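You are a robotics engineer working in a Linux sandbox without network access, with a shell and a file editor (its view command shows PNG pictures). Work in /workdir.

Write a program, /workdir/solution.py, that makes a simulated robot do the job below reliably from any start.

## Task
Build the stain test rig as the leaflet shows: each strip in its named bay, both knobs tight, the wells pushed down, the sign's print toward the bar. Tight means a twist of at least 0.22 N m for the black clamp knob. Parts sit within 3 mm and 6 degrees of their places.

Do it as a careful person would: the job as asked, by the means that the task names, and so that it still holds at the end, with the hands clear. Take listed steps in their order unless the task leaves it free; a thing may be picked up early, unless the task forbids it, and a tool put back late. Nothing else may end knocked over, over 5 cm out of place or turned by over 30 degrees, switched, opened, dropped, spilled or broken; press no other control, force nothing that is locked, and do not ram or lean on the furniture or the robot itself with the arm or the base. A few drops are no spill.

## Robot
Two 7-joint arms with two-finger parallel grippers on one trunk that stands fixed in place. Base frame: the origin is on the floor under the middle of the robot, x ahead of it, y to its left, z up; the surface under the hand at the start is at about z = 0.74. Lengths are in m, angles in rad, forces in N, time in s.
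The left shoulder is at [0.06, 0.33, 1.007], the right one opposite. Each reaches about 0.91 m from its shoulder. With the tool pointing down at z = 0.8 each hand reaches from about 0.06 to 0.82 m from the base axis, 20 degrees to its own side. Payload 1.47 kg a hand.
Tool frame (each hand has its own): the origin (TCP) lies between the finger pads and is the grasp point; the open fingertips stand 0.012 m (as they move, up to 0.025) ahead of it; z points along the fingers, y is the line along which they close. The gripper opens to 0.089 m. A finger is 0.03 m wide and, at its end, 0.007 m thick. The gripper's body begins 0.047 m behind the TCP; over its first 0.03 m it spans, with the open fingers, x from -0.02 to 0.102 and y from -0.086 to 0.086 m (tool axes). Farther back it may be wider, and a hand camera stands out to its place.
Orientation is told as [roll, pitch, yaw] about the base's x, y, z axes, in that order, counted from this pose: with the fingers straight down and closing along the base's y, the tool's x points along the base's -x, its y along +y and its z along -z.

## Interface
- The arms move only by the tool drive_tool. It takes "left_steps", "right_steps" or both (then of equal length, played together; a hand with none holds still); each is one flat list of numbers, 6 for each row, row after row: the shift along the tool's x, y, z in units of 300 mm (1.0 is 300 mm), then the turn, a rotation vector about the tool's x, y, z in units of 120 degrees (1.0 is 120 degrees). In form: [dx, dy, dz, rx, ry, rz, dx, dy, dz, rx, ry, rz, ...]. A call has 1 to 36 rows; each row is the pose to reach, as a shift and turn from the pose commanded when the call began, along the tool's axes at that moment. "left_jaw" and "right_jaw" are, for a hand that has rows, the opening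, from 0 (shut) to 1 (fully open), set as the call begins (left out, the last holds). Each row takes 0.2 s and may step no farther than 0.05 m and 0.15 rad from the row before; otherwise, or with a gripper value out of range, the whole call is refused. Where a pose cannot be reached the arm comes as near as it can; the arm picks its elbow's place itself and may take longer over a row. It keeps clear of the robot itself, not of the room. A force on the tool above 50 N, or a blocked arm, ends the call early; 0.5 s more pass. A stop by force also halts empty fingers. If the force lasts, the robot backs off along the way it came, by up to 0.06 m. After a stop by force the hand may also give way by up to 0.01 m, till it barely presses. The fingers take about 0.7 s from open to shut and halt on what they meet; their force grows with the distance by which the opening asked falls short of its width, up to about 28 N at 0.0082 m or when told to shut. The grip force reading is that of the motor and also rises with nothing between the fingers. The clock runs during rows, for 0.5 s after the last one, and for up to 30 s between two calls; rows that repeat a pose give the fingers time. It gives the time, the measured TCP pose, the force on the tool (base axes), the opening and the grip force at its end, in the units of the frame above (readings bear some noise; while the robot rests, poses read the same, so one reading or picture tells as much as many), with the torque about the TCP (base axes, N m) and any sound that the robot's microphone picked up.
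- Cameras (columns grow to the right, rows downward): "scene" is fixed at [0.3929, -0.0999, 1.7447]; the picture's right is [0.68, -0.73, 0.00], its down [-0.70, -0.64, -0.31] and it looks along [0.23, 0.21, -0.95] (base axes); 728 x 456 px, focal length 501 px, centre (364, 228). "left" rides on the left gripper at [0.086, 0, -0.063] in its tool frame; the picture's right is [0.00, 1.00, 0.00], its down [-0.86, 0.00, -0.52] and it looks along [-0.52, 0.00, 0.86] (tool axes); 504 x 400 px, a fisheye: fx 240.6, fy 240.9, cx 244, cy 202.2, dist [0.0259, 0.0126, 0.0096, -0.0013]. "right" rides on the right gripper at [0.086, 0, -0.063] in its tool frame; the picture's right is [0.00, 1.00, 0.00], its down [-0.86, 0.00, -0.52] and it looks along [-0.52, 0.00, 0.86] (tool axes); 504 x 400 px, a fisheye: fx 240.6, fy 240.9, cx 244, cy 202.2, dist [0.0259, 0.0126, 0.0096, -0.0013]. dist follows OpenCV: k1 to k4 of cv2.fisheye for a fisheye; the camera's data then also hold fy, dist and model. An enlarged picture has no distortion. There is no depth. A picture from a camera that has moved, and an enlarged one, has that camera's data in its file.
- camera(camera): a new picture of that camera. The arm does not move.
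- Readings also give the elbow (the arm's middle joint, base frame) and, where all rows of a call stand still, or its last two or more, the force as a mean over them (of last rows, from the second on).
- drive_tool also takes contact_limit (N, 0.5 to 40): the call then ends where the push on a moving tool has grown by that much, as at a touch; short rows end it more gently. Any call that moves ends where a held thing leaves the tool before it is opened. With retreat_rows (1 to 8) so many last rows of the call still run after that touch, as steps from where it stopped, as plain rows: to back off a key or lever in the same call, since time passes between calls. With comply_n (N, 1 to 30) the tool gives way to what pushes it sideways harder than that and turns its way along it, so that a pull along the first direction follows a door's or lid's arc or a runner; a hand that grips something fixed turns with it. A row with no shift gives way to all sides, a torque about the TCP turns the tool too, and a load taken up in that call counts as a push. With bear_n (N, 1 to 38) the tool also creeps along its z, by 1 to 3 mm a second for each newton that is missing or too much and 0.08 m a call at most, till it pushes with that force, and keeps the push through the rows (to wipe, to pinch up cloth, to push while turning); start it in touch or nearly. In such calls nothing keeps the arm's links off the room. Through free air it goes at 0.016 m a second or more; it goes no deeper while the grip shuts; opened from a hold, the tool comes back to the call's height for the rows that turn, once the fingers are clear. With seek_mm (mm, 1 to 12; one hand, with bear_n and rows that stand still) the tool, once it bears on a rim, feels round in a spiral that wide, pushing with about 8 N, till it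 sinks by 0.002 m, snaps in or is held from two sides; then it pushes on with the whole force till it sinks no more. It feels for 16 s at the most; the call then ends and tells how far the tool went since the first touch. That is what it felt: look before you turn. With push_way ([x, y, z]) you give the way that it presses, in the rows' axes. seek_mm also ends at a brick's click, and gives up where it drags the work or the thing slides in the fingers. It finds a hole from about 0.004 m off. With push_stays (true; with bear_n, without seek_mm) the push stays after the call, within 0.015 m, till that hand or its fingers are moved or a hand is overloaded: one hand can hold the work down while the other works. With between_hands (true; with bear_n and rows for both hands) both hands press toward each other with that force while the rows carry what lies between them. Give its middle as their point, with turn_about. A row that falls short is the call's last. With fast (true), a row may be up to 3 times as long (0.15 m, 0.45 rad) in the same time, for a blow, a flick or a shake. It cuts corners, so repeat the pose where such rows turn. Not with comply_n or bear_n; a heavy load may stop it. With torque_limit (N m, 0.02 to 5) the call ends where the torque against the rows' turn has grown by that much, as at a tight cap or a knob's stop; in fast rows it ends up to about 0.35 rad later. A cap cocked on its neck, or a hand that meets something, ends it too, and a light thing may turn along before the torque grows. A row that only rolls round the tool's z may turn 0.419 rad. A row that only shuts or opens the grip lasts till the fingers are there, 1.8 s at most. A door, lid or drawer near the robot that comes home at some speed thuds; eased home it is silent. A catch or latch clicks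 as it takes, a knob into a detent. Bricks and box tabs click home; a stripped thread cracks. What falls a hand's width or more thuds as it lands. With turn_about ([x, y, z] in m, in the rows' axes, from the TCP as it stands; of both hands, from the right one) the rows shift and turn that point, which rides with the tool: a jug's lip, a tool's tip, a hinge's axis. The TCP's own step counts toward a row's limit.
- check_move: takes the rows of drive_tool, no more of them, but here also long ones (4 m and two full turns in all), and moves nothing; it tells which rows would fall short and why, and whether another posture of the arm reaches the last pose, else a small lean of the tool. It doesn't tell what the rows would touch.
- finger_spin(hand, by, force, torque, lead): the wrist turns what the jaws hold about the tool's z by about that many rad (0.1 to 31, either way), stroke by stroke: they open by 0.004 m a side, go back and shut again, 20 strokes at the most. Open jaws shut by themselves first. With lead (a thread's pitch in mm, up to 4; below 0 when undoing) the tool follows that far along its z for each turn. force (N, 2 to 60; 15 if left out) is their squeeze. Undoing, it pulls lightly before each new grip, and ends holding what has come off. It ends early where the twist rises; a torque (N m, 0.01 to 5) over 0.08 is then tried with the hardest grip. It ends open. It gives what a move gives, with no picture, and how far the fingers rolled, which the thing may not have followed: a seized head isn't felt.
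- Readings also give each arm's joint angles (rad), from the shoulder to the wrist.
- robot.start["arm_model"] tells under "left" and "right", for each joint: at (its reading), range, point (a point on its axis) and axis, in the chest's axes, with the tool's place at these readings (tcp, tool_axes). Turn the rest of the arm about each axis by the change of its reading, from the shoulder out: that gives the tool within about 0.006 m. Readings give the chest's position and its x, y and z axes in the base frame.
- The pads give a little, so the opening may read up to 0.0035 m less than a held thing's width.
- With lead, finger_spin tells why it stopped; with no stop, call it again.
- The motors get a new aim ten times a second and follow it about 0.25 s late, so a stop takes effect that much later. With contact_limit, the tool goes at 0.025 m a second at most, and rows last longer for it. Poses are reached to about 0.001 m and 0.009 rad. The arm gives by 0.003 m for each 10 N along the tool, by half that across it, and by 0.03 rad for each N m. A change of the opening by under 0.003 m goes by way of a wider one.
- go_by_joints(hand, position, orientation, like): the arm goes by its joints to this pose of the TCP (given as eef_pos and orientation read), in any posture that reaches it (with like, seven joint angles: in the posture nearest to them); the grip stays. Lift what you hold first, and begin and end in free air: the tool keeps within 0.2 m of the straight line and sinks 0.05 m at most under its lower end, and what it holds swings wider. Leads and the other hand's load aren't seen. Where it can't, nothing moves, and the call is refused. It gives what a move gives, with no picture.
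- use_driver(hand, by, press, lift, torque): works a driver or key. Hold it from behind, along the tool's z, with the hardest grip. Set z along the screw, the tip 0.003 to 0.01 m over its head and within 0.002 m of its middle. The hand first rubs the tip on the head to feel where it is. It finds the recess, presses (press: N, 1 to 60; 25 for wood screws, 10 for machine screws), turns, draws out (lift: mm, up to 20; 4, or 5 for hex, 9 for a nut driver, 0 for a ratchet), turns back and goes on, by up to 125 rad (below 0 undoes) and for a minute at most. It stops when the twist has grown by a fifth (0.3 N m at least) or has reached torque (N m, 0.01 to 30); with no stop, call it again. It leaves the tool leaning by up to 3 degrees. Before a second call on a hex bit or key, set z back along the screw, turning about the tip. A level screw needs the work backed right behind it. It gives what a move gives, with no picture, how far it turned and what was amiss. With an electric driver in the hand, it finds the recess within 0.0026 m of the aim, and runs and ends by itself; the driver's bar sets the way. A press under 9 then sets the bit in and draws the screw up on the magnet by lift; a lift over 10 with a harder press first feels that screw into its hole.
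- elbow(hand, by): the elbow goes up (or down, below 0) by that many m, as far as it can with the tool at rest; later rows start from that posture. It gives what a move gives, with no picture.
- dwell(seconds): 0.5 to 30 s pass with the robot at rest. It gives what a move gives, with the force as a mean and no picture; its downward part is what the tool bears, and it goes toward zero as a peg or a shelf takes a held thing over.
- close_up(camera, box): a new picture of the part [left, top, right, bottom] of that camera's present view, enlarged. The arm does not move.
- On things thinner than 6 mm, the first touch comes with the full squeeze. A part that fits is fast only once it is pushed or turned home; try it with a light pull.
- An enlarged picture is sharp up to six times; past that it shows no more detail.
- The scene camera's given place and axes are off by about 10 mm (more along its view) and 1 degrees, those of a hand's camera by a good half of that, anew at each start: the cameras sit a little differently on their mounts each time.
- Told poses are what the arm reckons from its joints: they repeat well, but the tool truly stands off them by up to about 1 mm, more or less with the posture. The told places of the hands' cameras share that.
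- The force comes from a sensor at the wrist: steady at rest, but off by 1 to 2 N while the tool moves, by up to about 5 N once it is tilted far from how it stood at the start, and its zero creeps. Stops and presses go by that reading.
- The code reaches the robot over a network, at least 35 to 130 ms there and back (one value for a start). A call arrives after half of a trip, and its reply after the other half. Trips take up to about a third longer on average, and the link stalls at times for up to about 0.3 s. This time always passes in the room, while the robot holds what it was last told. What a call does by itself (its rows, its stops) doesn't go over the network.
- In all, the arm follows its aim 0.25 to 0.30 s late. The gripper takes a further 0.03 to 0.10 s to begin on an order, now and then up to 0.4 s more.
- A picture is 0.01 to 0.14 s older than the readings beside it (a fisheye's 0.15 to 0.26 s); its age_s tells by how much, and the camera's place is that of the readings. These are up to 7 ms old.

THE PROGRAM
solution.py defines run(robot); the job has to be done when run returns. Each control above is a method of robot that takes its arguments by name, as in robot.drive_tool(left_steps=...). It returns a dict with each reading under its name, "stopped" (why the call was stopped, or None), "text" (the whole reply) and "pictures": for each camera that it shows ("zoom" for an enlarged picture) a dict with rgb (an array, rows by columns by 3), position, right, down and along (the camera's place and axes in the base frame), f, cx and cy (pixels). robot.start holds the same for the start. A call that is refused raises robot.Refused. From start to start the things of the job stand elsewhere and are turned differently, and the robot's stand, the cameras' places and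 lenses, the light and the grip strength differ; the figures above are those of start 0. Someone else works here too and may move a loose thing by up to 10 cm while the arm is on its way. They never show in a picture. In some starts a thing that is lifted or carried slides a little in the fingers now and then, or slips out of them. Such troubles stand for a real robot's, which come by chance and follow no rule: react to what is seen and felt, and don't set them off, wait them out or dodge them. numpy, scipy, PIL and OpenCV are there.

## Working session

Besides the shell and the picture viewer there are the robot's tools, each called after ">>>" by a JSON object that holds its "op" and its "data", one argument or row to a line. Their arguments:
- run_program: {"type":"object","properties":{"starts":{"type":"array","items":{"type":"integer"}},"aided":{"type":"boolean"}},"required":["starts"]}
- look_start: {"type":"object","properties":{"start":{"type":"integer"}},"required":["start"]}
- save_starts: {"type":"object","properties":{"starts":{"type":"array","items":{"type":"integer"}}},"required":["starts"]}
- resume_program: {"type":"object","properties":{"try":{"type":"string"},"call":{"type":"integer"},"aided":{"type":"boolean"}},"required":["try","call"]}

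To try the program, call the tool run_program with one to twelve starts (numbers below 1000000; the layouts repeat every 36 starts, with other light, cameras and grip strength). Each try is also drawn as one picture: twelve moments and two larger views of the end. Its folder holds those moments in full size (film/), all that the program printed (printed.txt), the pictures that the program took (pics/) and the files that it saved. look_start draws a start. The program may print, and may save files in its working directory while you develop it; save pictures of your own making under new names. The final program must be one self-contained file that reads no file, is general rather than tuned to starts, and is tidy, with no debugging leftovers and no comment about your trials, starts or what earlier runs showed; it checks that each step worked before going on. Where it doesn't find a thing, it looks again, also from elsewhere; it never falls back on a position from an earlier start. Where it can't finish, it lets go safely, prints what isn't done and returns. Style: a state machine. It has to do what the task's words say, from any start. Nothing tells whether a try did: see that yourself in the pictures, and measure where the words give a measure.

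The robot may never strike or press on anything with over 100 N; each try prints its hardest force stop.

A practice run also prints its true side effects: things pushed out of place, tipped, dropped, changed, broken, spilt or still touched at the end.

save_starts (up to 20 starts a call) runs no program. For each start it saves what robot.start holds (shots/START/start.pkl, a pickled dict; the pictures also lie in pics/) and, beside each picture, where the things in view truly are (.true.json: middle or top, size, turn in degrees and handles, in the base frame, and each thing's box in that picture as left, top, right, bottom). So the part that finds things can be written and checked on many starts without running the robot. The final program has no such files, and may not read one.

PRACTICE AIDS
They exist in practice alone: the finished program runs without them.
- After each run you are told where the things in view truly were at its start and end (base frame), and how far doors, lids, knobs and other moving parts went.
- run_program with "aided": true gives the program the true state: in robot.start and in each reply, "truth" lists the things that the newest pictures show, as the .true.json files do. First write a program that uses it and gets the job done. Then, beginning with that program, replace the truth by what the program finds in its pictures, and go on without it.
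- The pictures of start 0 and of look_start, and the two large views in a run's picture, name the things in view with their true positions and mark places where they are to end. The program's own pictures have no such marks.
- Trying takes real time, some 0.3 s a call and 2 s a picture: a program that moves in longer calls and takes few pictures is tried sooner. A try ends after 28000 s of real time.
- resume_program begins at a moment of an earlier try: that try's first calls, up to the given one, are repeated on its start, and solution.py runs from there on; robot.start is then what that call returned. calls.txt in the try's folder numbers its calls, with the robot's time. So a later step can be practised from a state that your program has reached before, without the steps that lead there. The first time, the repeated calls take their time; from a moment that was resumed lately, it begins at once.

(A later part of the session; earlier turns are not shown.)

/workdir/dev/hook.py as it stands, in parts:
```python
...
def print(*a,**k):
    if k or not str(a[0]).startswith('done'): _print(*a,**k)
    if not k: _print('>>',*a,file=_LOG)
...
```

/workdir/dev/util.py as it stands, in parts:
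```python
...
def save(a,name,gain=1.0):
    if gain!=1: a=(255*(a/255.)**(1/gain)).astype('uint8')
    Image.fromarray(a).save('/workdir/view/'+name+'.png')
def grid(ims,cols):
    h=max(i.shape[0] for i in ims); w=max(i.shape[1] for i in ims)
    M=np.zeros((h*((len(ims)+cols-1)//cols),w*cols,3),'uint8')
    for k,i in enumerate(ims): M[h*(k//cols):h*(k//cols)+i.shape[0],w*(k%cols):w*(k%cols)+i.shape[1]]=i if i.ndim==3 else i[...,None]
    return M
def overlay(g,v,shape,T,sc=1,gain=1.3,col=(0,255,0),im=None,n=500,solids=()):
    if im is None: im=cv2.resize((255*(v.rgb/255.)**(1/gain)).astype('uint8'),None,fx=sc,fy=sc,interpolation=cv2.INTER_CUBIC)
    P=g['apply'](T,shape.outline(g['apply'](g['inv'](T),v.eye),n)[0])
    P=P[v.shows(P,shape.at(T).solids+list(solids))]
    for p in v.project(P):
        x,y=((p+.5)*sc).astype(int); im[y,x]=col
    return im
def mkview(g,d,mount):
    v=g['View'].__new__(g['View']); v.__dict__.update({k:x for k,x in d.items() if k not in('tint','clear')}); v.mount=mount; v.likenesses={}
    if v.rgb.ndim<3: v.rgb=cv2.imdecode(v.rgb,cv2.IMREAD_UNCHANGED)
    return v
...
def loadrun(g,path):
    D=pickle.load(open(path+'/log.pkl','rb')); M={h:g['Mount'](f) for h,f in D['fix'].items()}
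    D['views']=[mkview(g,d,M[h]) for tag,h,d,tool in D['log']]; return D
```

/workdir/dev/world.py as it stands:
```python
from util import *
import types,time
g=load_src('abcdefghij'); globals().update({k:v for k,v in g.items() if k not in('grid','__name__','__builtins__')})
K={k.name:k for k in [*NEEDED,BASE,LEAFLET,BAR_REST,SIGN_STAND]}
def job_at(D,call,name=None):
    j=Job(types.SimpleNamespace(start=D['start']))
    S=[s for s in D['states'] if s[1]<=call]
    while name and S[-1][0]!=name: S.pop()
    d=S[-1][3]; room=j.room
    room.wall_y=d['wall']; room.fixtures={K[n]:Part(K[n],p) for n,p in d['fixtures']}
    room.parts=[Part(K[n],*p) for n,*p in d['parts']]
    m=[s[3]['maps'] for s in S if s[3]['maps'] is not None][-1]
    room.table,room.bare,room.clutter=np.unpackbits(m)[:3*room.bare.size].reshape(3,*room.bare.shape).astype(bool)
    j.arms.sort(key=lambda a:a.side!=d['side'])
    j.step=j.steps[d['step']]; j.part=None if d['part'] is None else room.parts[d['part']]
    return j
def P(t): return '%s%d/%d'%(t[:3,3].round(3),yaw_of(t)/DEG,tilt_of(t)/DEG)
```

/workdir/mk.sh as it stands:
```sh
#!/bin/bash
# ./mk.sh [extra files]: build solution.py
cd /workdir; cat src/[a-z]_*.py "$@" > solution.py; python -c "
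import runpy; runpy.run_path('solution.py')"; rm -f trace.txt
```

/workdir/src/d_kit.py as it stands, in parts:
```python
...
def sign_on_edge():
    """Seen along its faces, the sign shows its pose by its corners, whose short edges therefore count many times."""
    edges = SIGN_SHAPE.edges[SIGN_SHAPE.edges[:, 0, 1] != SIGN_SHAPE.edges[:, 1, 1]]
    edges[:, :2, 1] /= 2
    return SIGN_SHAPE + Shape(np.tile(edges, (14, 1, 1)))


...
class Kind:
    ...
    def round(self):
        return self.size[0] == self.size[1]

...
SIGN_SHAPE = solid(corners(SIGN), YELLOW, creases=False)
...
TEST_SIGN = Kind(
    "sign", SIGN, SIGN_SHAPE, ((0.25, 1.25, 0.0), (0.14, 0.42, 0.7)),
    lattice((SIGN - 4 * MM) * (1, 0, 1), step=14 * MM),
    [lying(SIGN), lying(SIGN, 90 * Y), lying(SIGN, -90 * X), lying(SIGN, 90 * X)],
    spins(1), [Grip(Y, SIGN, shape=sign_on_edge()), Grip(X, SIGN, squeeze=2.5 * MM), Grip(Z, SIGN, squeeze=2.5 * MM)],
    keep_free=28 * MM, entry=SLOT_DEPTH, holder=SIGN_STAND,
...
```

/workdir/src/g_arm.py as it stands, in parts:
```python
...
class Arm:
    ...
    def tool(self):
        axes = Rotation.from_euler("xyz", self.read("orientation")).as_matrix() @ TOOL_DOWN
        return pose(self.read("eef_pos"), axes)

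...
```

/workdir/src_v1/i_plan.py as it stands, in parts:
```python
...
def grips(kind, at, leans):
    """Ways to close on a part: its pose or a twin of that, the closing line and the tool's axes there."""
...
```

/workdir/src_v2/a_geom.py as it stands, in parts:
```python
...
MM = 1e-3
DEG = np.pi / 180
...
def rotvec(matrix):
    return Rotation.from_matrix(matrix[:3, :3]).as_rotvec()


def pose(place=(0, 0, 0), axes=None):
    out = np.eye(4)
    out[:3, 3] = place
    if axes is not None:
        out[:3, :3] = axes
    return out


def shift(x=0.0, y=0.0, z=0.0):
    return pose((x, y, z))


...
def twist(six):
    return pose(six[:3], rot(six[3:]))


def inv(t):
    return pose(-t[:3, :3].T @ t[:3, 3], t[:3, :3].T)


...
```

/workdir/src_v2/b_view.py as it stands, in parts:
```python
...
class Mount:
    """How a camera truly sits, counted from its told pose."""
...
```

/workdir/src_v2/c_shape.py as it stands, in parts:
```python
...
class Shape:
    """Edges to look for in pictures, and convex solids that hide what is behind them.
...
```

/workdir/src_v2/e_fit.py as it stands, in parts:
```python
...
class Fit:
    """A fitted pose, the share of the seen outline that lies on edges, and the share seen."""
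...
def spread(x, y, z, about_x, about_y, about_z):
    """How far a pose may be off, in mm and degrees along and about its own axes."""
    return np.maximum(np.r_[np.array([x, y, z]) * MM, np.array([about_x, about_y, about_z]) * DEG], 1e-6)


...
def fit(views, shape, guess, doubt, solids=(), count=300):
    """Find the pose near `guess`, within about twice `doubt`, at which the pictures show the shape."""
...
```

View /workdir/runs/029_start76/film.png

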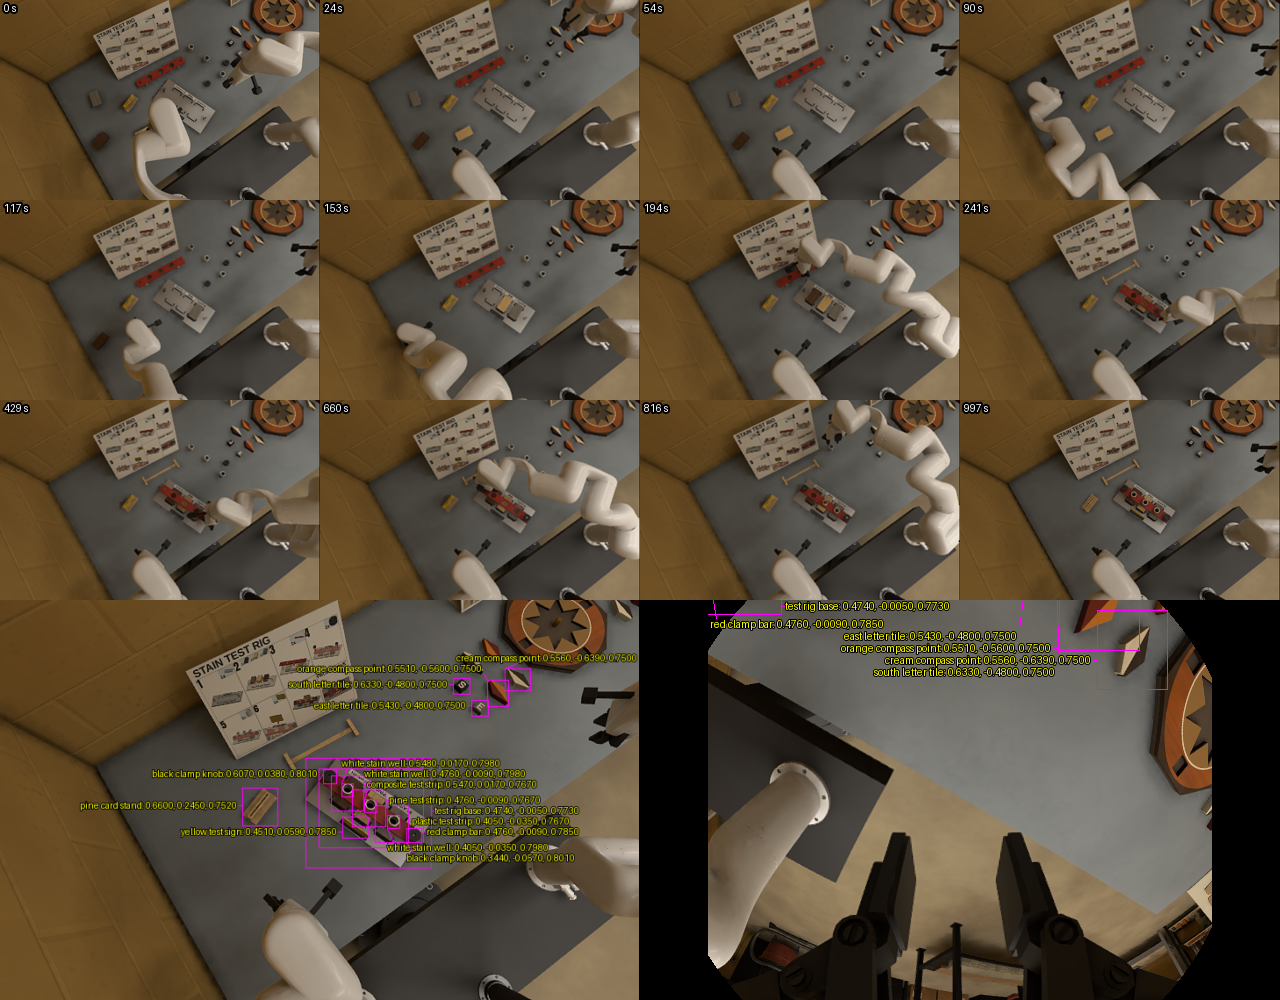

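```bash
cd /workdir && awk '/done: well down on the composite/{f=1} f' runs/029_start76/trace.txt | cut -c1-200 | head -70; echo; awk '/done: pine/{f=1} /done: composite/{f=0} f' runs/029_start75/trace.txt | cut -c1-200 | head -40
```

```text
>> done: well down on the composite strip
CHOOSE call 324 view 87 right [0.548  0.0172 0.8924] 0.0381
    plan left  slants 0 0 open 19 cost 0.17 [0.661 0.246 0.783]-70/0 [0.45  0.059 0.785]19/0 cpu 0.1
APPROACH call 324 view 87 right [0.548  0.0172 0.8924] 0.0381
    fit approach sign v [87] sup 1.00 seen 0.63 [-0.7 -0.6 -2.1] [-1.5 -0.   0.1]
GRASP call 334 view 88 left [0.6622 0.247  0.8656] 0.0183
CARRY call 337 view 88 left [0.662  0.2464 0.8414] 0.0028
    fit measure_hold rig v [88] sup 0.75 seen 1.00 [0.9 0.5 1.3] [ 0.3 -1.7 -0.1]
    fit measure_hold rig v [88] sup 0.75 seen 1.00 [1.  0.5 0.4] [ 0.2  0.3 -0.1]
    fit measure_hold rig v [88] sup 0.75 seen 1.00 [1.  0.5 8.4] [ 0.2  0.3 -0.1]
    fit measure_hold rig v [88] sup 0.82 seen 0.89 [-4.9  1.3  3.9] [-0.3 -3.8 -0.5]
    fit refit_rig rig v [88, 89] sup 0.78 seen 0.42 [0.5 0.8 0. ] [-0.   0.  -0.2]
SEAT call 342 view 90 left [0.4506 0.0584 0.9074] 0.0028
    fit measure_hold rig v [90] sup 0.79 seen 0.92 [ 0.1 -0.1  0.2] [ 0.1 -0.8 -0. ]
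    fit measure_hold rig v [90] sup 0.77 seen 0.88 [ 0.3 -0.2  0.5] [ 0.1 -0.7 -0. ]
    fit measure_hold rig v [90] sup 0.82 seen 0.87 [-1.2 -0.   5.7] [-0.1 -1.7 -0.1]
    fit measure_hold rig v [90] sup 0.76 seen 0.86 [-3.1  0.2  9.7] [-0.3 -1.5 -0.2]
    fit refit_rig rig v [90, 91] sup 0.84 seen 0.31 [ 0.3 -0.4  0.5] [-0.   0.   0.1]
    call 348 drive_tool t 881.6 stopped in row 9 (left hand): the force on the tool changed by as much   [0.4587, 0.0609, 0.8216] [0.1, -0.3, 0.5] 0.0028
    call 349 drive_tool t 883.6 stopped in row 7 (left hand): the force on the tool changed by as much   [0.4591, 0.0606, 0.8216] [0.1, -0.3, 0.8] 0.0028
CHECK call 351 view 92 left [0.4586 0.0603 0.8915] 0.0109
    fit refit_rig rig v [92, 93] sup 0.74 seen 0.39 [0.1 0.5 0.1] [-0.  -0.   0.1]
    fit refit_rig rig v [92, 93] sup 0.74 seen 0.39 [0.1 0.5 0.1] [-0.  -0.   0.1]
    fit seated sign v [92] sup 0.99 seen 0.68 [ 3.2 -0.   4.4] [-0.1 -8.4 -0.6]
>> sign in its slot, print toward the bar, check: the sign does not sit as it should
RECOVER call 356 view 94 left [0.4516 0.0594 0.8851] 0.0887
SEARCH call 356 view 94 left [0.4516 0.0594 0.8851] 0.0887
    fit refit_rig rig v [94, 95, 96] sup 0.72 seen 0.48 [ 0.   0.1 -0.5] [ 0. -0. -0.]
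    fit refit_rig rig v [94, 95, 96] sup 0.72 seen 0.48 [ 0.   0.1 -0.5] [ 0. -0. -0.]
    fallen 1.00[0.454 0.061 0.79 ]18/8 1.00[0.454 0.061 0.79 ]18/8 1.00[0.454 0.061 0.79 ]18/8
SEARCH call 365 view 97 left [0.4514 0.0592 0.9299] 0.0887
EXAMINE call 365 view 97 left [0.4514 0.0592 0.9299] 0.0887
    fit pin_down sign v [97, 99, 101] sup 0.61 seen 0.69 [-0. -0. -0.] [-0.  0. -0.]
    -> [0.455 0.061 0.79 ]19/8 sure
CHOOSE call 377 view 103 left [0.4539 0.0611 0.8899] 0.0887
    plan left  slants 0 8 open 19 cost 0.16 [0.455 0.061 0.79 ]19/8 [0.451 0.06  0.785]19/0 cpu 0.3
APPROACH call 377 view 103 left [0.4539 0.0611 0.8899] 0.0887
    fit approach sign v [103] sup 0.99 seen 0.68 [-0.8  0.4 -0.4] [-0.  -0.3 -0.2]
GRASP call 384 view 104 left [0.4516 0.0604 0.8752] 0.0192
CARRY call 387 view 104 left [0.452  0.0602 0.8518] 0.0028
    fit measure_hold rig v [104] sup 0.80 seen 1.00 [1.  0.4 1.4] [-0.1  0.1 -0.3]
    fit measure_hold rig v [104] sup 0.80 seen 1.00 [1.  0.4 1.5] [-0.1  0.1 -0.3]
    fit measure_hold rig v [104] sup 0.80 seen 1.00 [1.  0.4 9.5] [-0.1  0.1 -0.3]
    fit measure_hold rig v [104] sup 0.86 seen 0.98 [-3.5  1.  10.1] [-0.6 -3.4 -0.7]
    fit refit_rig rig v [104, 105] sup 0.79 seen 0.44 [-0.4 -0.5  0.2] [-0.1  0.  -0.1]
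SEAT call 392 view 106 left [0.4532 0.0603 0.9097] 0.0028
    fit measure_hold rig v [106] sup 0.82 seen 0.97 [ 0.2  0.1 -0.4] [ 0.1 -0.  -0. ]
    fit measure_hold rig v [106] sup 0.79 seen 1.00 [ 4.8 -0.4  6.2] [0.6 4.3 0.1]
    fit measure_hold rig v [106] sup 0.81 seen 0.96 [-0.2  0.1  6.9] [ 0.1 -0.4 -0. ]
    fit measure_hold rig v [106] sup 0.81 seen 0.95 [-0.4  0.1 14.6] [ 0.1 -0.5 -0. ]
    fit refit_rig rig v [106, 107] sup 0.78 seen 0.32 [ 0.3 -0.2  0.3] [-0.1  0.  -0. ]
    call 398 drive_tool t 953.6 stopped in row 8 (left hand): the force on the tool changed by as much   [0.4591, 0.0606, 0.8226] [-0.4, -0.7, 0.9] 0.0028
    call 399 drive_tool t 965.4 stopped in row 2 (left hand): it sank and bears again, or is held from   [0.4558, 0.0603, 0.8158] [-0.5, -0.3, -0.7] 0.0031
    call 401 drive_tool t 969.0 stopped in row 10 (left hand): the force on the tool changed by as muc   [0.4556, 0.0602, 0.8119] [-0.9, -0.4, 1.0] 0.0031
CHECK call 403 view 108 left [0.4559 0.06   0.882 ] 0.0109
    fit refit_rig rig v [108, 109] sup 0.77 seen 0.40 [0.  0.8 0. ] [-0.  -0.   0.1]
    fit seated sign v [108] sup 1.00 seen 0.64 [ 0.1  0.3 -1. ] [ 0.  -0.1 -0.1]
>> done: sign in its slot, print toward the bar
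CHOOSE call 408 view 110 left [0.4511 0.0593 0.8853] 0.0883
INSPECT call 408 view 110 left [0.4511 0.0593 0.8853] 0.0883
    fit refit_rig rig v [110, 111, 112] sup 0.82 seen 0.46 [0.  0.  0.5] [ 0.1 -0.1 -0.1]
    fit seated plastic strip v [110, 111, 112] sup 0.74 seen 0.65 [-0.  -0.  -0.5] [-0.4 -0.9  0.4]
    fit seated pine strip v [110, 111, 112] sup 0.74 seen 0.68 [ 0.1  0.4 -0.3] [-0.4 -0.1 -0.1]
    fit seated composite strip v [110, 111, 112] sup 0.75 seen 0.59 [ 0.4  0.6 -0.8] [ 0.6 -0.8  0.1]
    fit seated clamp bar v [110, 111, 112] sup 0.86 seen 0.73 [ 0.7  0.3 -0.1] [0.3 0.1 0.1]
    fit seated knob v [110, 111, 112] sup 0.79 seen 0.57 [-0.3 -0.1 -0.5] [-0.4 -0.2  4.1]
    fit seated knob v [110, 111, 112] sup 0.74 seen 0.65 [ 0.3 -0.1 -0.4] [ 0.1  0.4 -2.8]
    fit seated well v [110, 111, 112] sup 0.91 seen 0.68 [ 0.8  0.5 -0.3] [ 1.2  1.1 -5.4]
    fit seated well v [110, 111, 112] sup 0.95 seen 0.67 [ 0.8  0.4 -0.1] [ 0.1  0.3 -7.2]
    fit seated well v [110, 111, 112] sup 0.97 seen 0.68 [ 1.2  1.2 -0.1] [ 0.7 -0.1 -2.3]

>> done: pine strip in its bay
CHOOSE call 97 view 28 left [ 0.4806 -0.0798  0.8586] 0.0579
    plan left DRAG slants 30 30 open 24 cost 1.88 [0.86  0.164 0.752]-52/0 [0.828 0.196 0.752]-52/0 cpu 2.6
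APPROACH call 97 view 28 left [ 0.4806 -0.0798  0.8586] 0.0579
    fit approach composite strip v [28] sup 0.88 seen 1.00 [ 0.4 -0.5  0.2] [-0.5 -1.1 -0.3]
DRAG call 103 view 29 left [0.8508 0.1737 0.8546] 0.0231
    call 104 drive_tool t 171.1 stopped in row 19 (left hand): the force on the tool changed by as muc   [0.8512, 0.1733, 0.7947] [0.8, 0.6, 0.6] 0.0231
    off aim wipe 105 [ 2.1 -2.6 -0.2] [ 1.9 -1.3  6. ]
    off aim rise 106 [ 0.  -0.1 -6.9] [0.3 0.1 0. ]
SEARCH call 106 view 29 left [0.8197 0.2054 0.8578] 0.0231
    fallen 0.89[0.831 0.195 0.751]-51/1 0.89[0.831 0.195 0.751]128/1 0.88[0.831 0.195 0.751]128/1
SEARCH call 117 view 32 left [0.7465 0.2104 0.9298] 0.0888
EXAMINE call 117 view 32 left [0.7465 0.2104 0.9298] 0.0888
    fit pin_down composite strip v [32, 34, 36] sup 0.85 seen 1.00 [-0.  0.  0.] [-0.  0. -0.]
    -> [0.831 0.195 0.752]-51/2 sure
CHOOSE call 129 view 38 left [0.763  0.2068 0.8538] 0.0888
    plan left  slants 32 32 open 66 cost 1.98 [0.831 0.195 0.752]-51/2 [ 0.405 -0.07   0.768]-5/0 cpu 0.1
APPROACH call 129 view 38 left [0.763  0.2068 0.8538] 0.0888
    fit approach composite strip v [38] sup 0.80 seen 1.00 [-0.3 -0.1  0.2] [-0.  -0.1 -0.2]
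GRASP call 135 view 39 left [0.8271 0.1897 0.8359] 0.066
CARRY call 138 view 39 left [0.8273 0.1903 0.8128] 0.0504
    fit measure_hold composite strip v [39] sup 0.70 seen 0.89 [0.6 1.2 0. ] [-0.2 -0.1 -0.1]
    fit measure_hold composite strip v [39] sup 0.70 seen 0.89 [0.6 1.4 0. ] [-0.2 -0.1 -0.1]
    fit measure_hold composite strip v [39] sup 0.70 seen 0.89 [0.6 1.4 8. ] [-0.2 -0.1 -0.1]
    fit measure_hold composite strip v [39] sup 0.37 seen 0.81 [ 0.3 -1.3 15.5] [16.4 -0.3  0.1]
    fit refit_rig rig v [39, 40] sup 0.75 seen 0.73 [-0.3 -0.5  1. ] [ 0.   0.4 -0.2]
SEAT call 144 view 41 left [ 0.4042 -0.0756  0.8872] 0.0504
    fit measure_hold composite strip v [41] sup 0.74 seen 0.88 [ 0.2 -0.3 -0. ] [-0. -0. -0.]
    fit measure_hold composite strip v [41] sup 0.73 seen 0.88 [ 0.2 -0.4 -0. ] [-0. -0. -0.]
    fit measure_hold composite strip v [41] sup 0.73 seen 0.88 [ 0.2 -0.4  8. ] [-0. -0. -0.]
    fit measure_hold composite strip v [41] sup 0.44 seen 0.94 [-0.2  5.7  6. ] [21.9 -0.4  0. ]
    fit refit_rig rig v [41, 42] sup 0.70 seen 0.41 [ 0.6 -0.2  1. ] [0.1 0.3 0.2]
    fit refit_rig rig v [41, 42] sup 0.70 seen 0.41 [ 0.6 -0.2  1. ] [0.1 0.3 0.2]
    call 150 drive_tool t 244.2 stopped in row 8 (left hand): the force on the tool changed by as much   [0.4034, -0.0759, 0.7925] [0.6, 0.6, 0.4] 0.0504
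CHECK call 152 view 43 left [ 0.4037 -0.0757  0.8629] 0.0585
    fit refit_rig rig v [43, 44] sup 0.72 seen 0.55 [-0.7  0.   1.1] [-0.1  0.3 -0.1]
    fit refit_rig rig v [43, 44] sup 0.72 seen 0.55 [-0.7  0.   1.1] [-0.1  0.3 -0.1]
    fit seated composite strip v [43] sup 0.98 seen 0.86 [1.  2.1 0.2] [-0.1 -0.1  0. ]
```

```bash
cd /workdir/dev && cat m14.py; echo ------; cat m13.py | head -40; cat ../src/e_fit.py
```

```text
from m13 import *
def hold(v,shape,T,margin,stages):
    found=Fit(None)
    for slide,sag in stages:
        found=max(fit([v],shape,shift(z=-sag*MM)@T,spread(min(slide,5),.7,min(slide,5),.3,slide,.3)),found,key=lambda o:o.support+margin*(o is found))
    return found
rng=np.random.default_rng(1); C=[]
for n,load,vs in L:
    if n in('017_start4','023_start25'): continue
    for d,fix,tool in vs:
        v=view(d,fix,tool,.004); ref=fit([v],shp(8,True),tool@load,spread(1.5,.7,1,.3,.7,.3)).pose
        C.append((v,tool@load,ref,shift(z=rng.uniform(3,20)*MM)@ref@twist(np.array([rng.normal(0,.002),0,0,0,rng.normal(0,.08),0]))))
for nm,shape,margin,stages in (('old',TEST_SIGN.shape,.03,((1.5,0),(6,0),(12,0))),('8T',shp(8,True),.06,((1.5,0),(6,0),(6,8),(10,16))),('8F',shp(8,False),.06,((1.5,0),(6,0),(6,8),(10,16))),('16T',shp(16,True),.06,((1.5,0),(6,0),(6,8),(10,16))),('8T5',shp(8,True),.05,((1.5,0),(3,4),(4,10),(4,17),(10,8)))):
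    o=[]
    for which in (1,3):
        R=[]
        for c in C:
            f=hold(c[0],shape,c[which],margin,stages); e=inv(c[2])@f.pose; R.append([e[0,3]*1e3,e[2,3]*1e3,rotvec(e)[1]/DEG,f.support])
        R=np.abs(R); o.append('q75 %s q90 %s max %s minsup %.2f'%(*np.quantile(R[:,:3],[.75,.9,1],0).round(1),R[:,3].min()))
    print(nm,*o,sep='\n   ')
------
from world import *
L=pickle.load(open('dev/signs.pkl','rb'))
def view(d,fix,tool,extra):
    v=mkview(g,d,Mount(fix)); v.hand=[box_planes(lo-MM,hi+MM)@inv(tool) for lo,hi in hand_boxes(.003+extra)[:9]]; return v
def run(shape,slide,extra,off=pose()):
    R=[]
    for n,load,vs in L:
        r=[]
        for d,fix,tool in (vs*2)[:2]:
            v=view(d,fix,tool,extra); f=fit([v],shape,tool@load@off,spread(min(slide,7),.7,min(slide,7),.3,slide,.3),(),300); e=inv(tool@load)@f.pose; s=np.sign(load[0,0])
            r.append([s*e[0,3]*1e3,e[2,3]*1e3,s*rotvec(e)[1]/DEG,f.support])
        R.append(r)
    return np.array(R)
def shp(n,cre,th=3):
    b=solid(corners(np.array([80,th,60])*MM),YELLOW,False); e=b.edges[np.abs(b.edges[:,0,1]-b.edges[:,1,1])>MM].copy(); e[:,:2,1]*=.5
    return b+Shape(np.tile(e,(n,1,1)),creases=cre)
def st(R): R=R.reshape(-1,4); return 'med %s q90 %s max %s'%(np.median(R,0).round(2),np.quantile(np.abs(R[:,:3]),.9,0).round(1),np.sort(np.abs(R[:,:3]),0)[-3].round(1))
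if __name__=='__main__':
    print(st(run(TEST_SIGN.shape,6,0)))
    for ex in (.003,.006):
      for n,c in ((8,False),(8,True),(16,True)):
        print(ex,n,c,st(run(shp(n,c),6,ex)),'| off',st(run(shp(n,c),12,ex,twist(np.array([.003,0,.008,0,.1,0])))))
# ------------------------------------------------------------------ fitting shapes to pictures

class Trace:
    """How strong an edge the picture shows at each offset across a shape's projected outline."""

    def __init__(self, view, shape, at, reach, solids=(), count=300):
        points, ways, outward, tones = shape.outline(apply(inv(at), view.eye), count)
        seen = view.shows(apply(at, points), shape.at(at).solids + list(solids))
        self.view, self.points = view, points[seen]
        if not seen.any():
            return
        self.pixels = view.project(apply(at, self.points))
        along = unit(view.project(apply(at, self.points + 1e-4 * ways[seen])) - self.pixels)
        out = view.project(apply(at, self.points + 1e-4 * outward[seen])) - self.pixels
        across = along[:, ::-1] * (1, -1)
        self.across = across * np.where((out * across).sum(1) < 0, -1, 1)[:, None]
        beside = apply(at, self.points) + 1e-4 * view.pose[:3, 0]
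        self.scale = np.median(np.linalg.norm(view.project(beside) - self.pixels, axis=1)) / 1e-4
        self.reach = float(np.clip(np.ceil(reach * self.scale), 3, 70))
        self.offsets = np.arange(-self.reach - 2, self.reach + 2.1, 0.5)
        grid = (self.pixels[:, None, None] + self.offsets[:, None, None] * self.across[:, None, None]
                + np.arange(-2, 3)[:, None] * along[:, None, None])
        colours = view.colours(grid.reshape(len(grid), -1, 2)).reshape(*grid.shape[:3], 3).mean(2)
        slope = 2 * ndimage.gaussian_filter1d(colours, 1.8, axis=1, order=1, mode="nearest")
        size = np.linalg.norm(slope, axis=2)
        toned = np.maximum(np.einsum("ndk,nk->nd", slope, tones[seen]), 0)
        self.strength = np.where(tones[seen].any(1)[:, None], toned, size)

    def moved(self, at):
        """How far the outline's points move across it when the shape stands at that pose."""
        return ((self.view.project(apply(at, self.points)) - self.pixels) * self.across).sum(1)

    def peaks(self):
        s = self.strength
        return (s * (s >= np.roll(s, 1, 1)) * (s > np.roll(s, -1, 1))
                * (np.abs(self.offsets) <= self.reach))

    def match(self):
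        """The offset of the best edge near each point, and how far to trust it."""
        peaks = self.peaks()
        best = np.argmax(peaks * np.exp(-(self.offsets / self.reach) ** 2), 1)
        best, rows = np.clip(best, 1, len(self.offsets) - 2), np.arange(len(best))
        before, top, after = (self.strength[rows, best + k] for k in (-1, 0, 1))
        fine = np.clip(0.25 * (before - after) / np.minimum(before - 2 * top + after, -1e-6), -1, 1)
        return self.offsets[best] + fine, np.clip((peaks[rows, best] - 1.5) / 4, 0, 1)

    def votes(self, at, steps, blur):
        """For each small change of pose, how much edge the outline would lie on."""
        rates = np.column_stack([self.moved(at @ twist(d)) for d in 1e-4 * np.eye(6)]) / 1e-4
        peaks = self.peaks() ** 2
        worth = ndimage.gaussian_filter1d(peaks / (peaks + 25), max(2.0, 2 * blur * self.scale), 1)
        index = np.rint(2 * (steps @ rates.T - self.offsets[0])).astype(int)
        return worth[np.arange(len(worth)), np.clip(index, 0, worth.shape[1] - 1)].sum(1)


@dataclass
class Fit:
    """A fitted pose, the share of the seen outline that lies on edges, and the share seen."""
    pose: np.ndarray
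    support: float = 0.0
    seen: float = 0.0


def best_of(fits):
    return max(fits, key=lambda found: found.support)


def spread(x, y, z, about_x, about_y, about_z):
    """How far a pose may be off, in mm and degrees along and about its own axes."""
    return np.maximum(np.r_[np.array([x, y, z]) * MM, np.array([about_x, about_y, about_z]) * DEG], 1e-6)


def traces_of(views, shape, at, reach, solids, count):
    traces = [Trace(view, shape, at, reach, solids, count) for view in views]
    return [t for t in traces if len(t.points) >= 8]


def settle(traces, pose_of, start):
    """The parameters, in units of their spread, that lay the traced outlines on their edges."""
    found, trust = (np.concatenate(a) for a in zip(*(t.match() for t in traces)))
    slack = np.concatenate([np.full(len(t.points), max(0.7, t.reach / 5)) for t in traces])

    def misses(values):
        at = pose_of(values)
        return np.concatenate([t.moved(at) for t in traces]) - found

    values = np.array(start, float)
    base = misses(values)
    rates = np.column_stack([misses(values + d) - base for d in 1e-3 * np.eye(len(values))]) / 1e-3
    for _ in range(10):
        miss = misses(values)
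        weights = 0.5 * trust / (1 + (miss / slack) ** 2) ** 2 / slack ** 2
        values -= np.linalg.solve((rates.T * weights) @ rates + np.eye(len(values)),
                                  rates.T @ (weights * miss) + values)
    allowed = np.concatenate([np.full(len(t.points), max(1.0, 0.5 * MM * t.scale)) for t in traces])
    return values, float(np.mean((np.abs(misses(values)) < allowed) & (trust > 0.15)))


def fit(views, shape, guess, doubt, solids=(), count=300):
    """Find the pose near `guess`, within about twice `doubt`, at which the pictures show the shape."""
    extent = np.abs(shape.edges[:, :2]).max((0, 1))
    levers = np.array([max(np.delete(extent, k)) for k in range(3)])
    reach = 2.5 * np.hypot(doubt[:3].max(), (doubt[3:] * levers).max())
    traces = traces_of(views, shape, guess, reach, solids, min(count, 400))
    if not traces:
        return Fit(guess)
    values, dice = np.zeros(6), np.random.default_rng(0)
    for width in (1.0, 0.4, 0.15):
        tries = values + np.vstack([np.zeros(6), dice.normal(0, width, (1500, 6))])
        votes = sum(t.votes(guess, tries * doubt, reach * width / 14) for t in traces)
        values = tries[np.argmax(votes * (1 - 0.004 * (tries ** 2).sum(1)))]
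    for near in (max(reach / 5, 1.2 * MM), 1.2 * MM, 0.7 * MM):
        traces = traces_of(views, shape, guess @ twist(values * doubt), near, solids, count)
        if not traces:
            return Fit(guess)
        values, support = settle(traces, lambda v: guess @ twist(v * doubt), values)
    return Fit(guess @ twist(values * doubt), support, max(len(t.points) for t in traces) / count)


def sight_rig(view, guess, shape=RIG_SHAPE):
    """The rig as a camera sees it that is not yet calibrated."""
    starts = (pose(view.pose[:3, 2] * depth) @ guess for depth in (-9 * MM, 0, 9 * MM))
    rough = best_of(fit([view], shape, start, spread(6, 6, 3, 0.3, 0.3, 1.5)) for start in starts)
    return fit([view], shape, rough.pose, spread(1.5, 1.5, 3, 0.7, 0.7, 0.7), count=600)


def fit_mount(views, rig):
    """Calibrate the views' camera on the rig, seen with the hand turned several ways."""
    mount, on_table = views[0].mount, spread(10, 10, 0.05, 0.2, 0.2, 2)
    on_hand = spread(6, 6, 6, 0.7, 0.7, 0.7)

    def pose_of(values):
        mount.fix = twist(values[6:] * on_hand)
        return rig @ twist(values[:6] * on_table)

    marks, sightings = corners(PLATE * (0.6, 0.7, 0)), []
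    for view in views:
        found = sight_rig(view, rig)
        if found.support <= 0.6:
            found = find_rig([view], Shape())
        if found.support > 0.6:
            sightings.append((view, apply(inv(view.pose) @ found.pose, marks)))
    if len(sightings) < 3:
        return Fit(rig)

    def misses(values):
        at = pose_of(values)
        gaps = [(apply(view.pose, seen) - apply(at, marks)).ravel() for view, seen in sightings]
        return np.r_[np.concatenate(gaps) / MM, values]

    values = least_squares(misses, np.zeros(12), loss="soft_l1").x
    for near in (1.5 * MM, 0.8 * MM):
        traces = traces_of(views, RIG_SHAPE, pose_of(values), near, (), 600)
        values, support = settle(traces, pose_of, values)
    return Fit(pose_of(values), support, 1.0)
```

```bash
cd /workdir/dev && cat > v14.py <<'EOF'
from world import *
D=loadrun(g,'/workdir/runs/029_start76'); S=D['states']
ims=[]
for a in S:
    if a[0]=='carry' and a[3]['step']==9:
        v=D['views'][a[2]]; tool=D['log'][a[2]][3]; load=a[3]['load']
        shape=TEST_SIGN.grips[0].shape
        across=np.abs(load[1,:3])>.7
        im=None
        for (slide,sag),c in zip(((1.5,0),(10,16)),((0,255,0),(255,0,0))):
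            doubt = spread(*np.where(across, 0.7, min(slide, 6)), *np.where(across, slide, 0.3))
            guess = tool @ pose(-sag * MM * tool[2, :3] * (1, 0, 1)) @ load
            f=fit([v],shape,guess,doubt); e=inv(tool@load)@f.pose
            print(f.support,f.seen,e[:3,3]*1e3,rotvec(e)/DEG)
            im=overlay(g,v,shape,f.pose,sc=2,col=c,im=im)
        ims.append(im[:,250:750])
        ims.append(cv2.resize(v.rgb,None,fx=2,fy=2)[:,250:750])
save(grid(ims,4),'sg')
EOF
python v14.py
```

```text
0.75 1.0 [0.9497 0.4566 1.3498] [ 0.2649 -1.6908 -0.1243]
0.8233082706766918 0.8866666666666667 [ -4.9471   1.2956 -12.1391] [-0.3241 -3.7759 -0.5125]
0.7966666666666666 1.0 [0.9962 0.4032 1.447 ] [-0.1403  0.1281 -0.3226]
0.864406779661017 0.9833333333333333 [-3.43    0.9513 -5.9432] [-0.5889 -3.385  -0.7064]
```

View /workdir/view/sg.png

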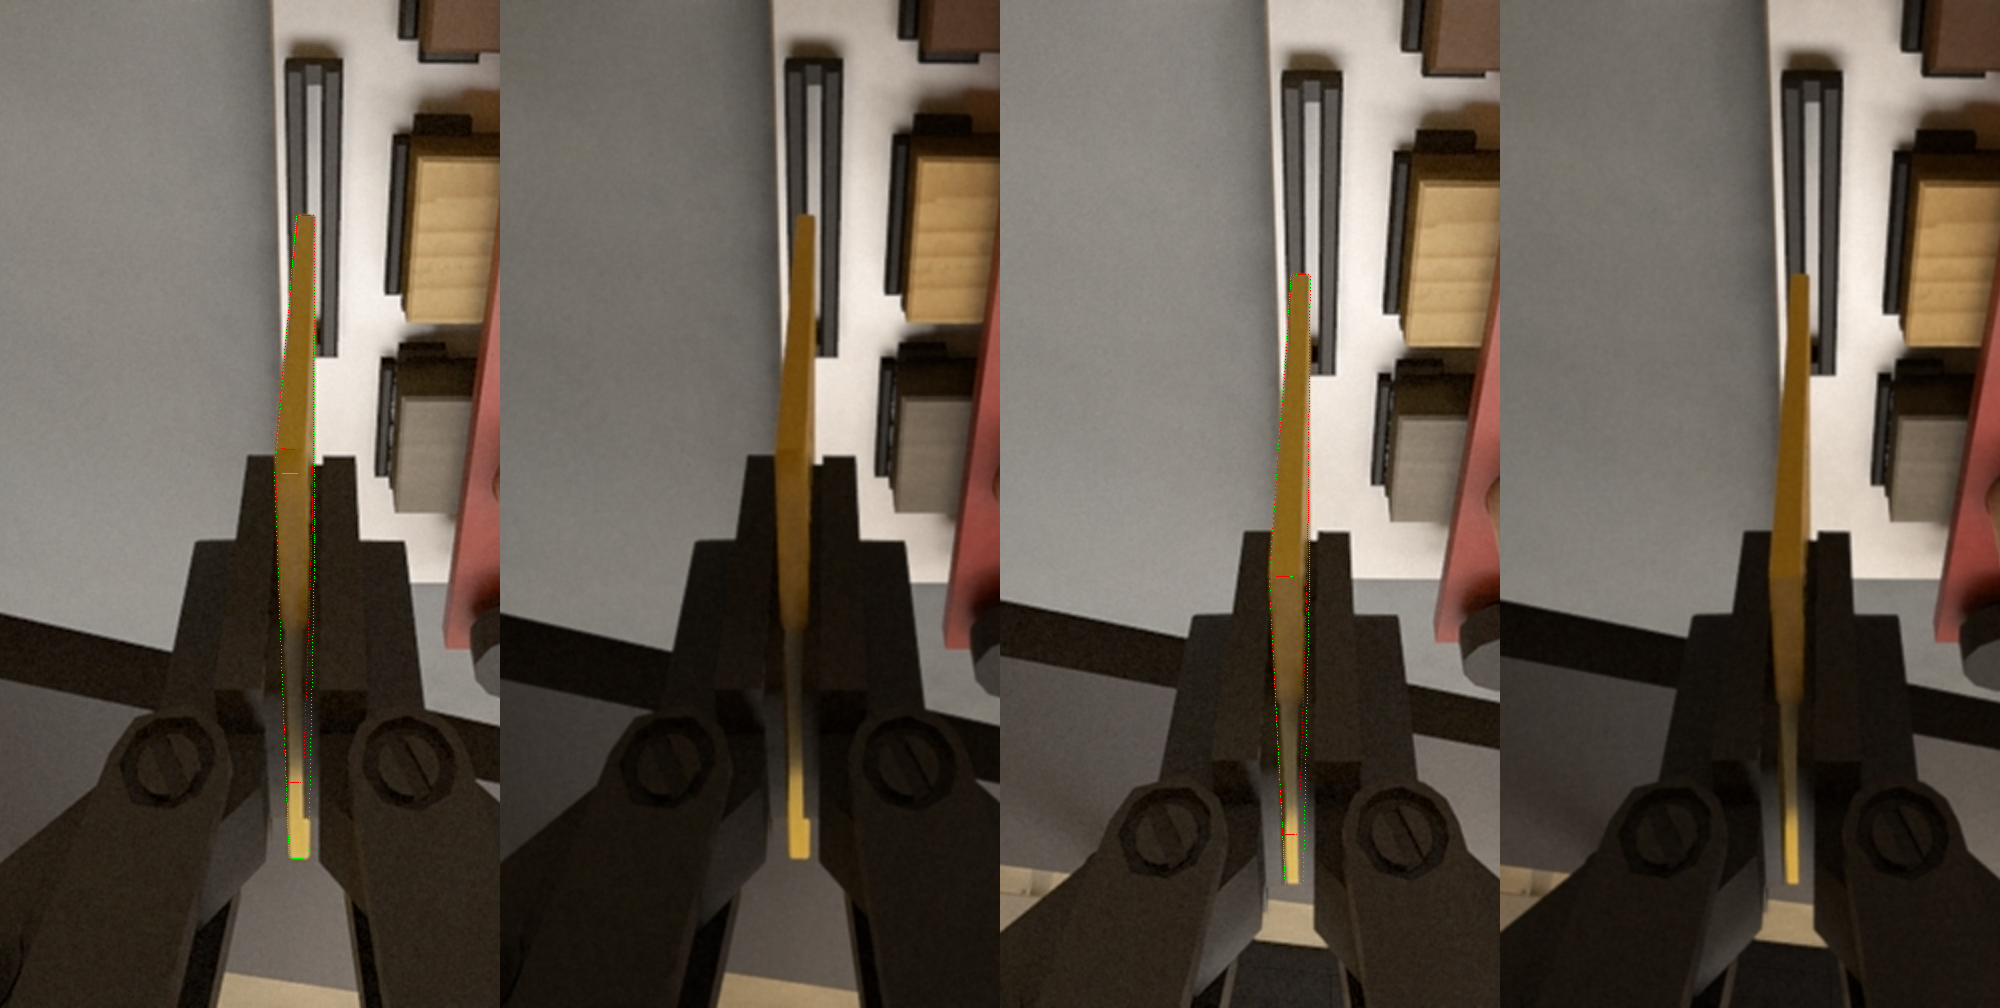

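```bash
cd /workdir && cat dev/m12.py; nproc; ls runs | cut -c1-3 | uniq -c | tr '\n' ' '
```

```text
# collect held-sign views
from world import *
out=[]
for p in sorted(glob.glob('runs/02[2-9]*/log.pkl')+glob.glob('runs/017*/log.pkl')+glob.glob('runs/03*/log.pkl')):
    if p[5:8] in ('026','024','025'): continue
    D=pickle.load(open(p,'rb')); S=D['states']
    for i,(n,c,v,d) in enumerate(S):
        if n=='carry' and d['step']==9 and d.get('load') is not None and i+1<len(S) and S[i+1][2]>v and abs(d['load'][1,1])>.9:
            ks=[v]+([S[i+1][2]] if S[i+1][0]=='seat' and i+2<len(S) and S[i+2][2]>S[i+1][2] else [])
            out.append((p[5:-8],d['load'],[(D['log'][k][2],D['fix'][D['log'][k][1]],D['log'][k][3]) for k in ks]))
pickle.dump(out,open('dev/signs.pkl','wb')); print(len(out))
2
      1 003       1 004       1 005       4 006       1 007       1 008       1 009       1 010       4 011       1 012       1 013       8 014       3 015       1 016       8 017       1 018       1 019       1 020       1 021      12 022      12 023       1 024       1 025      12 026       2 027       3 028      12 029 
```

```bash
cd /workdir && python dev/m12.py && cat > dev/m15.py <<'EOF'
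from world import *
L=pickle.load(open('dev/signs.pkl','rb'))
def shp(n):
    edges = SIGN_SHAPE.edges[SIGN_SHAPE.edges[:, 0, 1] != SIGN_SHAPE.edges[:, 1, 1]]
    edges[:, :2, 1] /= 2
    return SIGN_SHAPE + Shape(np.tile(edges, (n, 1, 1)))
ST=((1.5,0),(6,0),(6,8),(10,16))
def fits(v,shape,T): return [fit([v],shape,shift(z=-sag*MM)@T,spread(min(slide,6),.7,min(slide,6),.3,slide,.3)) for slide,sag in ST]
def pick(F,margin):
    found=Fit(None)
    for f in F: found=max(f,found,key=lambda o:o.support+margin*(o is found))
    return found
if __name__=='__main__':
    rng=np.random.default_rng(1); C=[]
    for n,load,vs in L:
        if n in('017_start4','023_start25'): continue
        for d,fix,tool in vs:
            v=mkview(g,d,Mount(fix)); ref=fit([v],shp(14),tool@load,spread(1.5,.7,1,.3,.7,.3)).pose
            C.append((v,tool@load,ref,shift(z=rng.uniform(3,20)*MM)@ref@twist(np.array([rng.normal(0,.002),0,0,0,rng.normal(0,.08),0])),n))
    for w in (14,30,60):
        for which in (1,3):
            FF=[fits(c[0],shp(w),c[which]) for c in C]
            for margin in (.06,.1,.14):
                R=[]
                for c,F in zip(C,FF):
                    f=pick(F,margin); e=inv(c[2])@f.pose; R.append([e[0,3]*1e3,e[2,3]*1e3,rotvec(e)[1]/DEG,f.support])
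                R=np.abs(R); print(w,'nominal' if which==1 else 'slid',margin,'q75 %s q90 %s max %s minsup %.2f'%(*np.quantile(R[:,:3],[.75,.9,1],0).round(1),R[:,3].min()),'bad',((R[:,0]>2.5)|(R[:,1]>4)|(R[:,2]>3.5)).sum(),'/',len(R),flush=True)
EOF
time python dev/m15.py
```

```text
42
14 nominal 0.06 q75 [0.1 0.2 0.1] q90 [0.3 0.6 0.6] max [ 5.9 18.9  4.1] minsup 0.72 bad 4 / 78
14 nominal 0.1 q75 [0.1 0.2 0.1] q90 [0.2 0.5 0.5] max [ 1.9 18.9  2. ] minsup 0.66 bad 2 / 78
14 nominal 0.14 q75 [0.1 0.2 0.1] q90 [0.2 0.5 0.5] max [ 1.3 18.9  3.2] minsup 0.61 bad 1 / 78
14 slid 0.06 q75 [2.  4.6 1.6] q90 [2.6 7.2 3.1] max [ 4.  14.  12.3] minsup 0.68 bad 28 / 78
14 slid 0.1 q75 [2.1 5.2 2. ] q90 [2.7 7.8 4.9] max [ 4.  14.  13.5] minsup 0.68 bad 35 / 78
14 slid 0.14 q75 [2.1 5.3 2. ] q90 [2.6 7.9 6.7] max [ 4.  14.  13.5] minsup 0.64 bad 38 / 78
30 nominal 0.06 q75 [0.1 0.2 0.1] q90 [0.1 0.4 0.5] max [ 1.3 18.4  2. ] minsup 0.72 bad 2 / 78
30 nominal 0.1 q75 [0.1 0.2 0.1] q90 [0.2 0.7 0.6] max [ 1.3 18.4  2. ] minsup 0.72 bad 2 / 78
30 nominal 0.14 q75 [0.1 0.2 0.1] q90 [0.2 0.7 0.6] max [ 1.3 18.4  2. ] minsup 0.72 bad 2 / 78
30 slid 0.06 q75 [1.7 4.1 1.4] q90 [2.2 5.8 2.7] max [ 5.5 16.6 12.5] minsup 0.69 bad 23 / 78
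30 slid 0.1 q75 [1.9 4.6 1.6] q90 [2.3 7.3 3. ] max [ 4.  16.8 13.5] minsup 0.69 bad 28 / 78
30 slid 0.14 q75 [2.  5.1 1.9] q90 [2.5 7.7 4.4] max [ 4.5 16.8 13.5] minsup 0.66 bad 32 / 78
60 nominal 0.06 q75 [0.  0.1 0. ] q90 [0.1 0.3 0.4] max [ 8.6 17.6  8.7] minsup 0.72 bad 2 / 78
60 nominal 0.1 q75 [0.  0.1 0. ] q90 [0.1 0.3 0.5] max [ 1.5 17.6  2. ] minsup 0.70 bad 2 / 78
60 nominal 0.14 q75 [0.  0.1 0. ] q90 [0.1 0.3 0.5] max [ 1.5 17.6  2. ] minsup 0.70 bad 2 / 78
60 slid 0.06 q75 [1.9 4.5 1.7] q90 [2.9 7.3 9.1] max [ 6.4 17.3 16.6] minsup 0.73 bad 25 / 78
60 slid 0.1 q75 [2.  5.4 1.7] q90 [ 2.9  7.7 10.6] max [ 6.4 17.3 16.6] minsup 0.73 bad 29 / 78
60 slid 0.14 q75 [2.3 5.9 2.9] q90 [ 3.3  8.  11.2] max [ 6.4 17.3 16.6] minsup 0.61 bad 35 / 78
real	1m21.795s
user	2m37.201s
sys	0m4.855s
```

```bash
cd /workdir && sed -i 's/np.tile(edges, (14, 1, 1))/np.tile(edges, (30, 1, 1))/' src/d_kit.py && ./mk.sh dev/hook.py
```

```text
(no output)
```

>>> {"op": "run_program", "data": {
  "starts": [86,87]
}}

```text
start 86: the program ran to its end; ended at 905 s after 356 calls; force stops 0; side effects: none; picture: runs/030_start86/film.png
truly, at the start (base frame, m): test rig base middle [0.476, -0.084, 0.773], turned 151.0 degrees; plastic test strip middle [0.629, 0.156, 0.752], turned -10.0 degrees; pine test strip middle [0.697, 0.4, 0.752], turned -21.0 degrees; composite test strip middle [0.492, 0.192, 0.752], turned 156.0 degrees; red clamp bar middle [0.753, -0.182, 0.757], turned -91.0 degrees; white stain well middle [0.602, -0.293, 0.758], turned 149.0 degrees; white stain well middle [0.552, -0.418, 0.758], turned -29.0 degrees; white stain well middle [0.686, -0.372, 0.758], turned 168.0 degrees; yellow test sign middle [0.748, 0.136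, 0.782], turned -114.0 degrees; black clamp knob middle [0.503, -0.275, 0.751], turned -1.0 degrees; black clamp knob middle [0.442, -0.393, 0.751], turned -2.0 degrees; pine card stand middle [0.747, 0.137, 0.752], turned -114.0 degrees; east letter tile middle [0.543, -0.58, 0.75], turned -170.0 degrees
truly, at the end (base frame, m): test rig base middle [0.475, -0.085, 0.773], turned 151.0 degrees; plastic test strip middle [0.544, -0.117, 0.767], turned -29.0 degrees; pine test strip middle [0.478, -0.08, 0.767], turned -29.0 degrees; composite test strip middle [0.412, -0.043, 0.767], turned -29.0 degrees; red clamp bar middle [0.478, -0.08, 0.785], turned 151.0 degrees; white stain well middle [0.545, -0.117, 0.798], turned 160.0 degrees; white stain well middle [0.478, -0.08, 0.798], turned 26.0 degrees; white stain well middle [0.412, -0.043, 0.798], turned -174.0 degrees; yellow test sign middle [0.441, -0.145, 0.785], turned 151.0 degrees; black clamp knob middle [0.6, -0.148, 0.801], turned -101.0 degrees; black clamp knob middle [0.355, -0.012, 0.801], turned -103.0 degrees; east letter tile middle [0.543, -0.58, 0.75], turned -170.0 degrees; orange compass point middle [0.551, -0.66, 0.75], turned 86.0 degrees; south letter tile middle [0.633, -0.58, 0.75], turned 5.0 degrees; cream compass point middle [0.556, -0.739, 0.75], turned -82.0 degrees
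The rig is built.

start 87: the program ran to its end; ended at 965 s after 395 calls; force stops 0; side effects: none; picture: runs/030_start87/film.png
truly, at the start (base frame, m): test rig base middle [0.512, -0.129, 0.773], turned -180.0 degrees; plastic test strip middle [0.49, 0.097, 0.752], turned 27.0 degrees; pine test strip middle [0.64, 0.337, 0.752], turned -51.0 degrees; composite test strip middle [0.355, 0.07, 0.752], turned -45.0 degrees; red clamp bar middle [0.738, -0.094, 0.757], turned -94.0 degrees; white stain well middle [0.712, -0.289, 0.758], turned -89.0 degrees; white stain well middle [0.868, -0.389, 0.758], turned -179.0 degrees; white stain well middle [0.549, -0.329, 0.758], turned 89.0 degrees; yellow test sign middle [0.761, 0.202, 0.782], turned -102.0 degrees; black clamp knob middle [0.502, -0.269, 0.751], turned -113.0 degrees; black clamp knob middle [0.66, -0.404, 0.751], turned 72.0 degrees; pine card stand middle [0.76, 0.203, 0.752], turned -102.0 degrees; east letter tile middle [0.543, -0.58, 0.75], turned -170.0 degrees; orange compass point middle [0.551, -0.66, 0.75], turned 86.0 degrees; cream compass point middle [0.556, -0.739, 0.75], turned -82.0 degrees; pine bar rest middle [0.738, -0.094, 0.746], turned -94.0 degrees
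truly, at the end (base frame, m): test rig base middle [0.511, -0.131, 0.773], turned -179.0 degrees; plastic test strip middle [0.587, -0.126, 0.767], turned 1.0 degrees; pine test strip middle [0.511, -0.127, 0.767], turned -179.0 degrees; composite test strip middle [0.435, -0.127, 0.767], turned -179.0 degrees; red clamp bar middle [0.51, -0.126, 0.785], turned -179.0 degrees; white stain well middle [0.587, -0.124, 0.798], turned -71.0 degrees; white stain well middle [0.435, -0.127, 0.798], turned -145.0 degrees; white stain well middle [0.511, -0.125, 0.798], turned 149.0 degrees; yellow test sign middle [0.512, -0.197, 0.785], turned -179.0 degrees; black clamp knob middle [0.651, -0.124, 0.801], turned 135.0 degrees; black clamp knob middle [0.371, -0.128, 0.801], turned 79.0 degrees; east letter tile middle [0.543, -0.58, 0.75], turned -170.0 degrees; orange compass point middle [0.551, -0.66, 0.75], turned 86.0 degrees; south letter tile middle [0.633, -0.58, 0.75], turned 5.0 degrees; cream compass point middle [0.556, -0.739, 0.75], turned -82.0 degrees
The rig is built.
```

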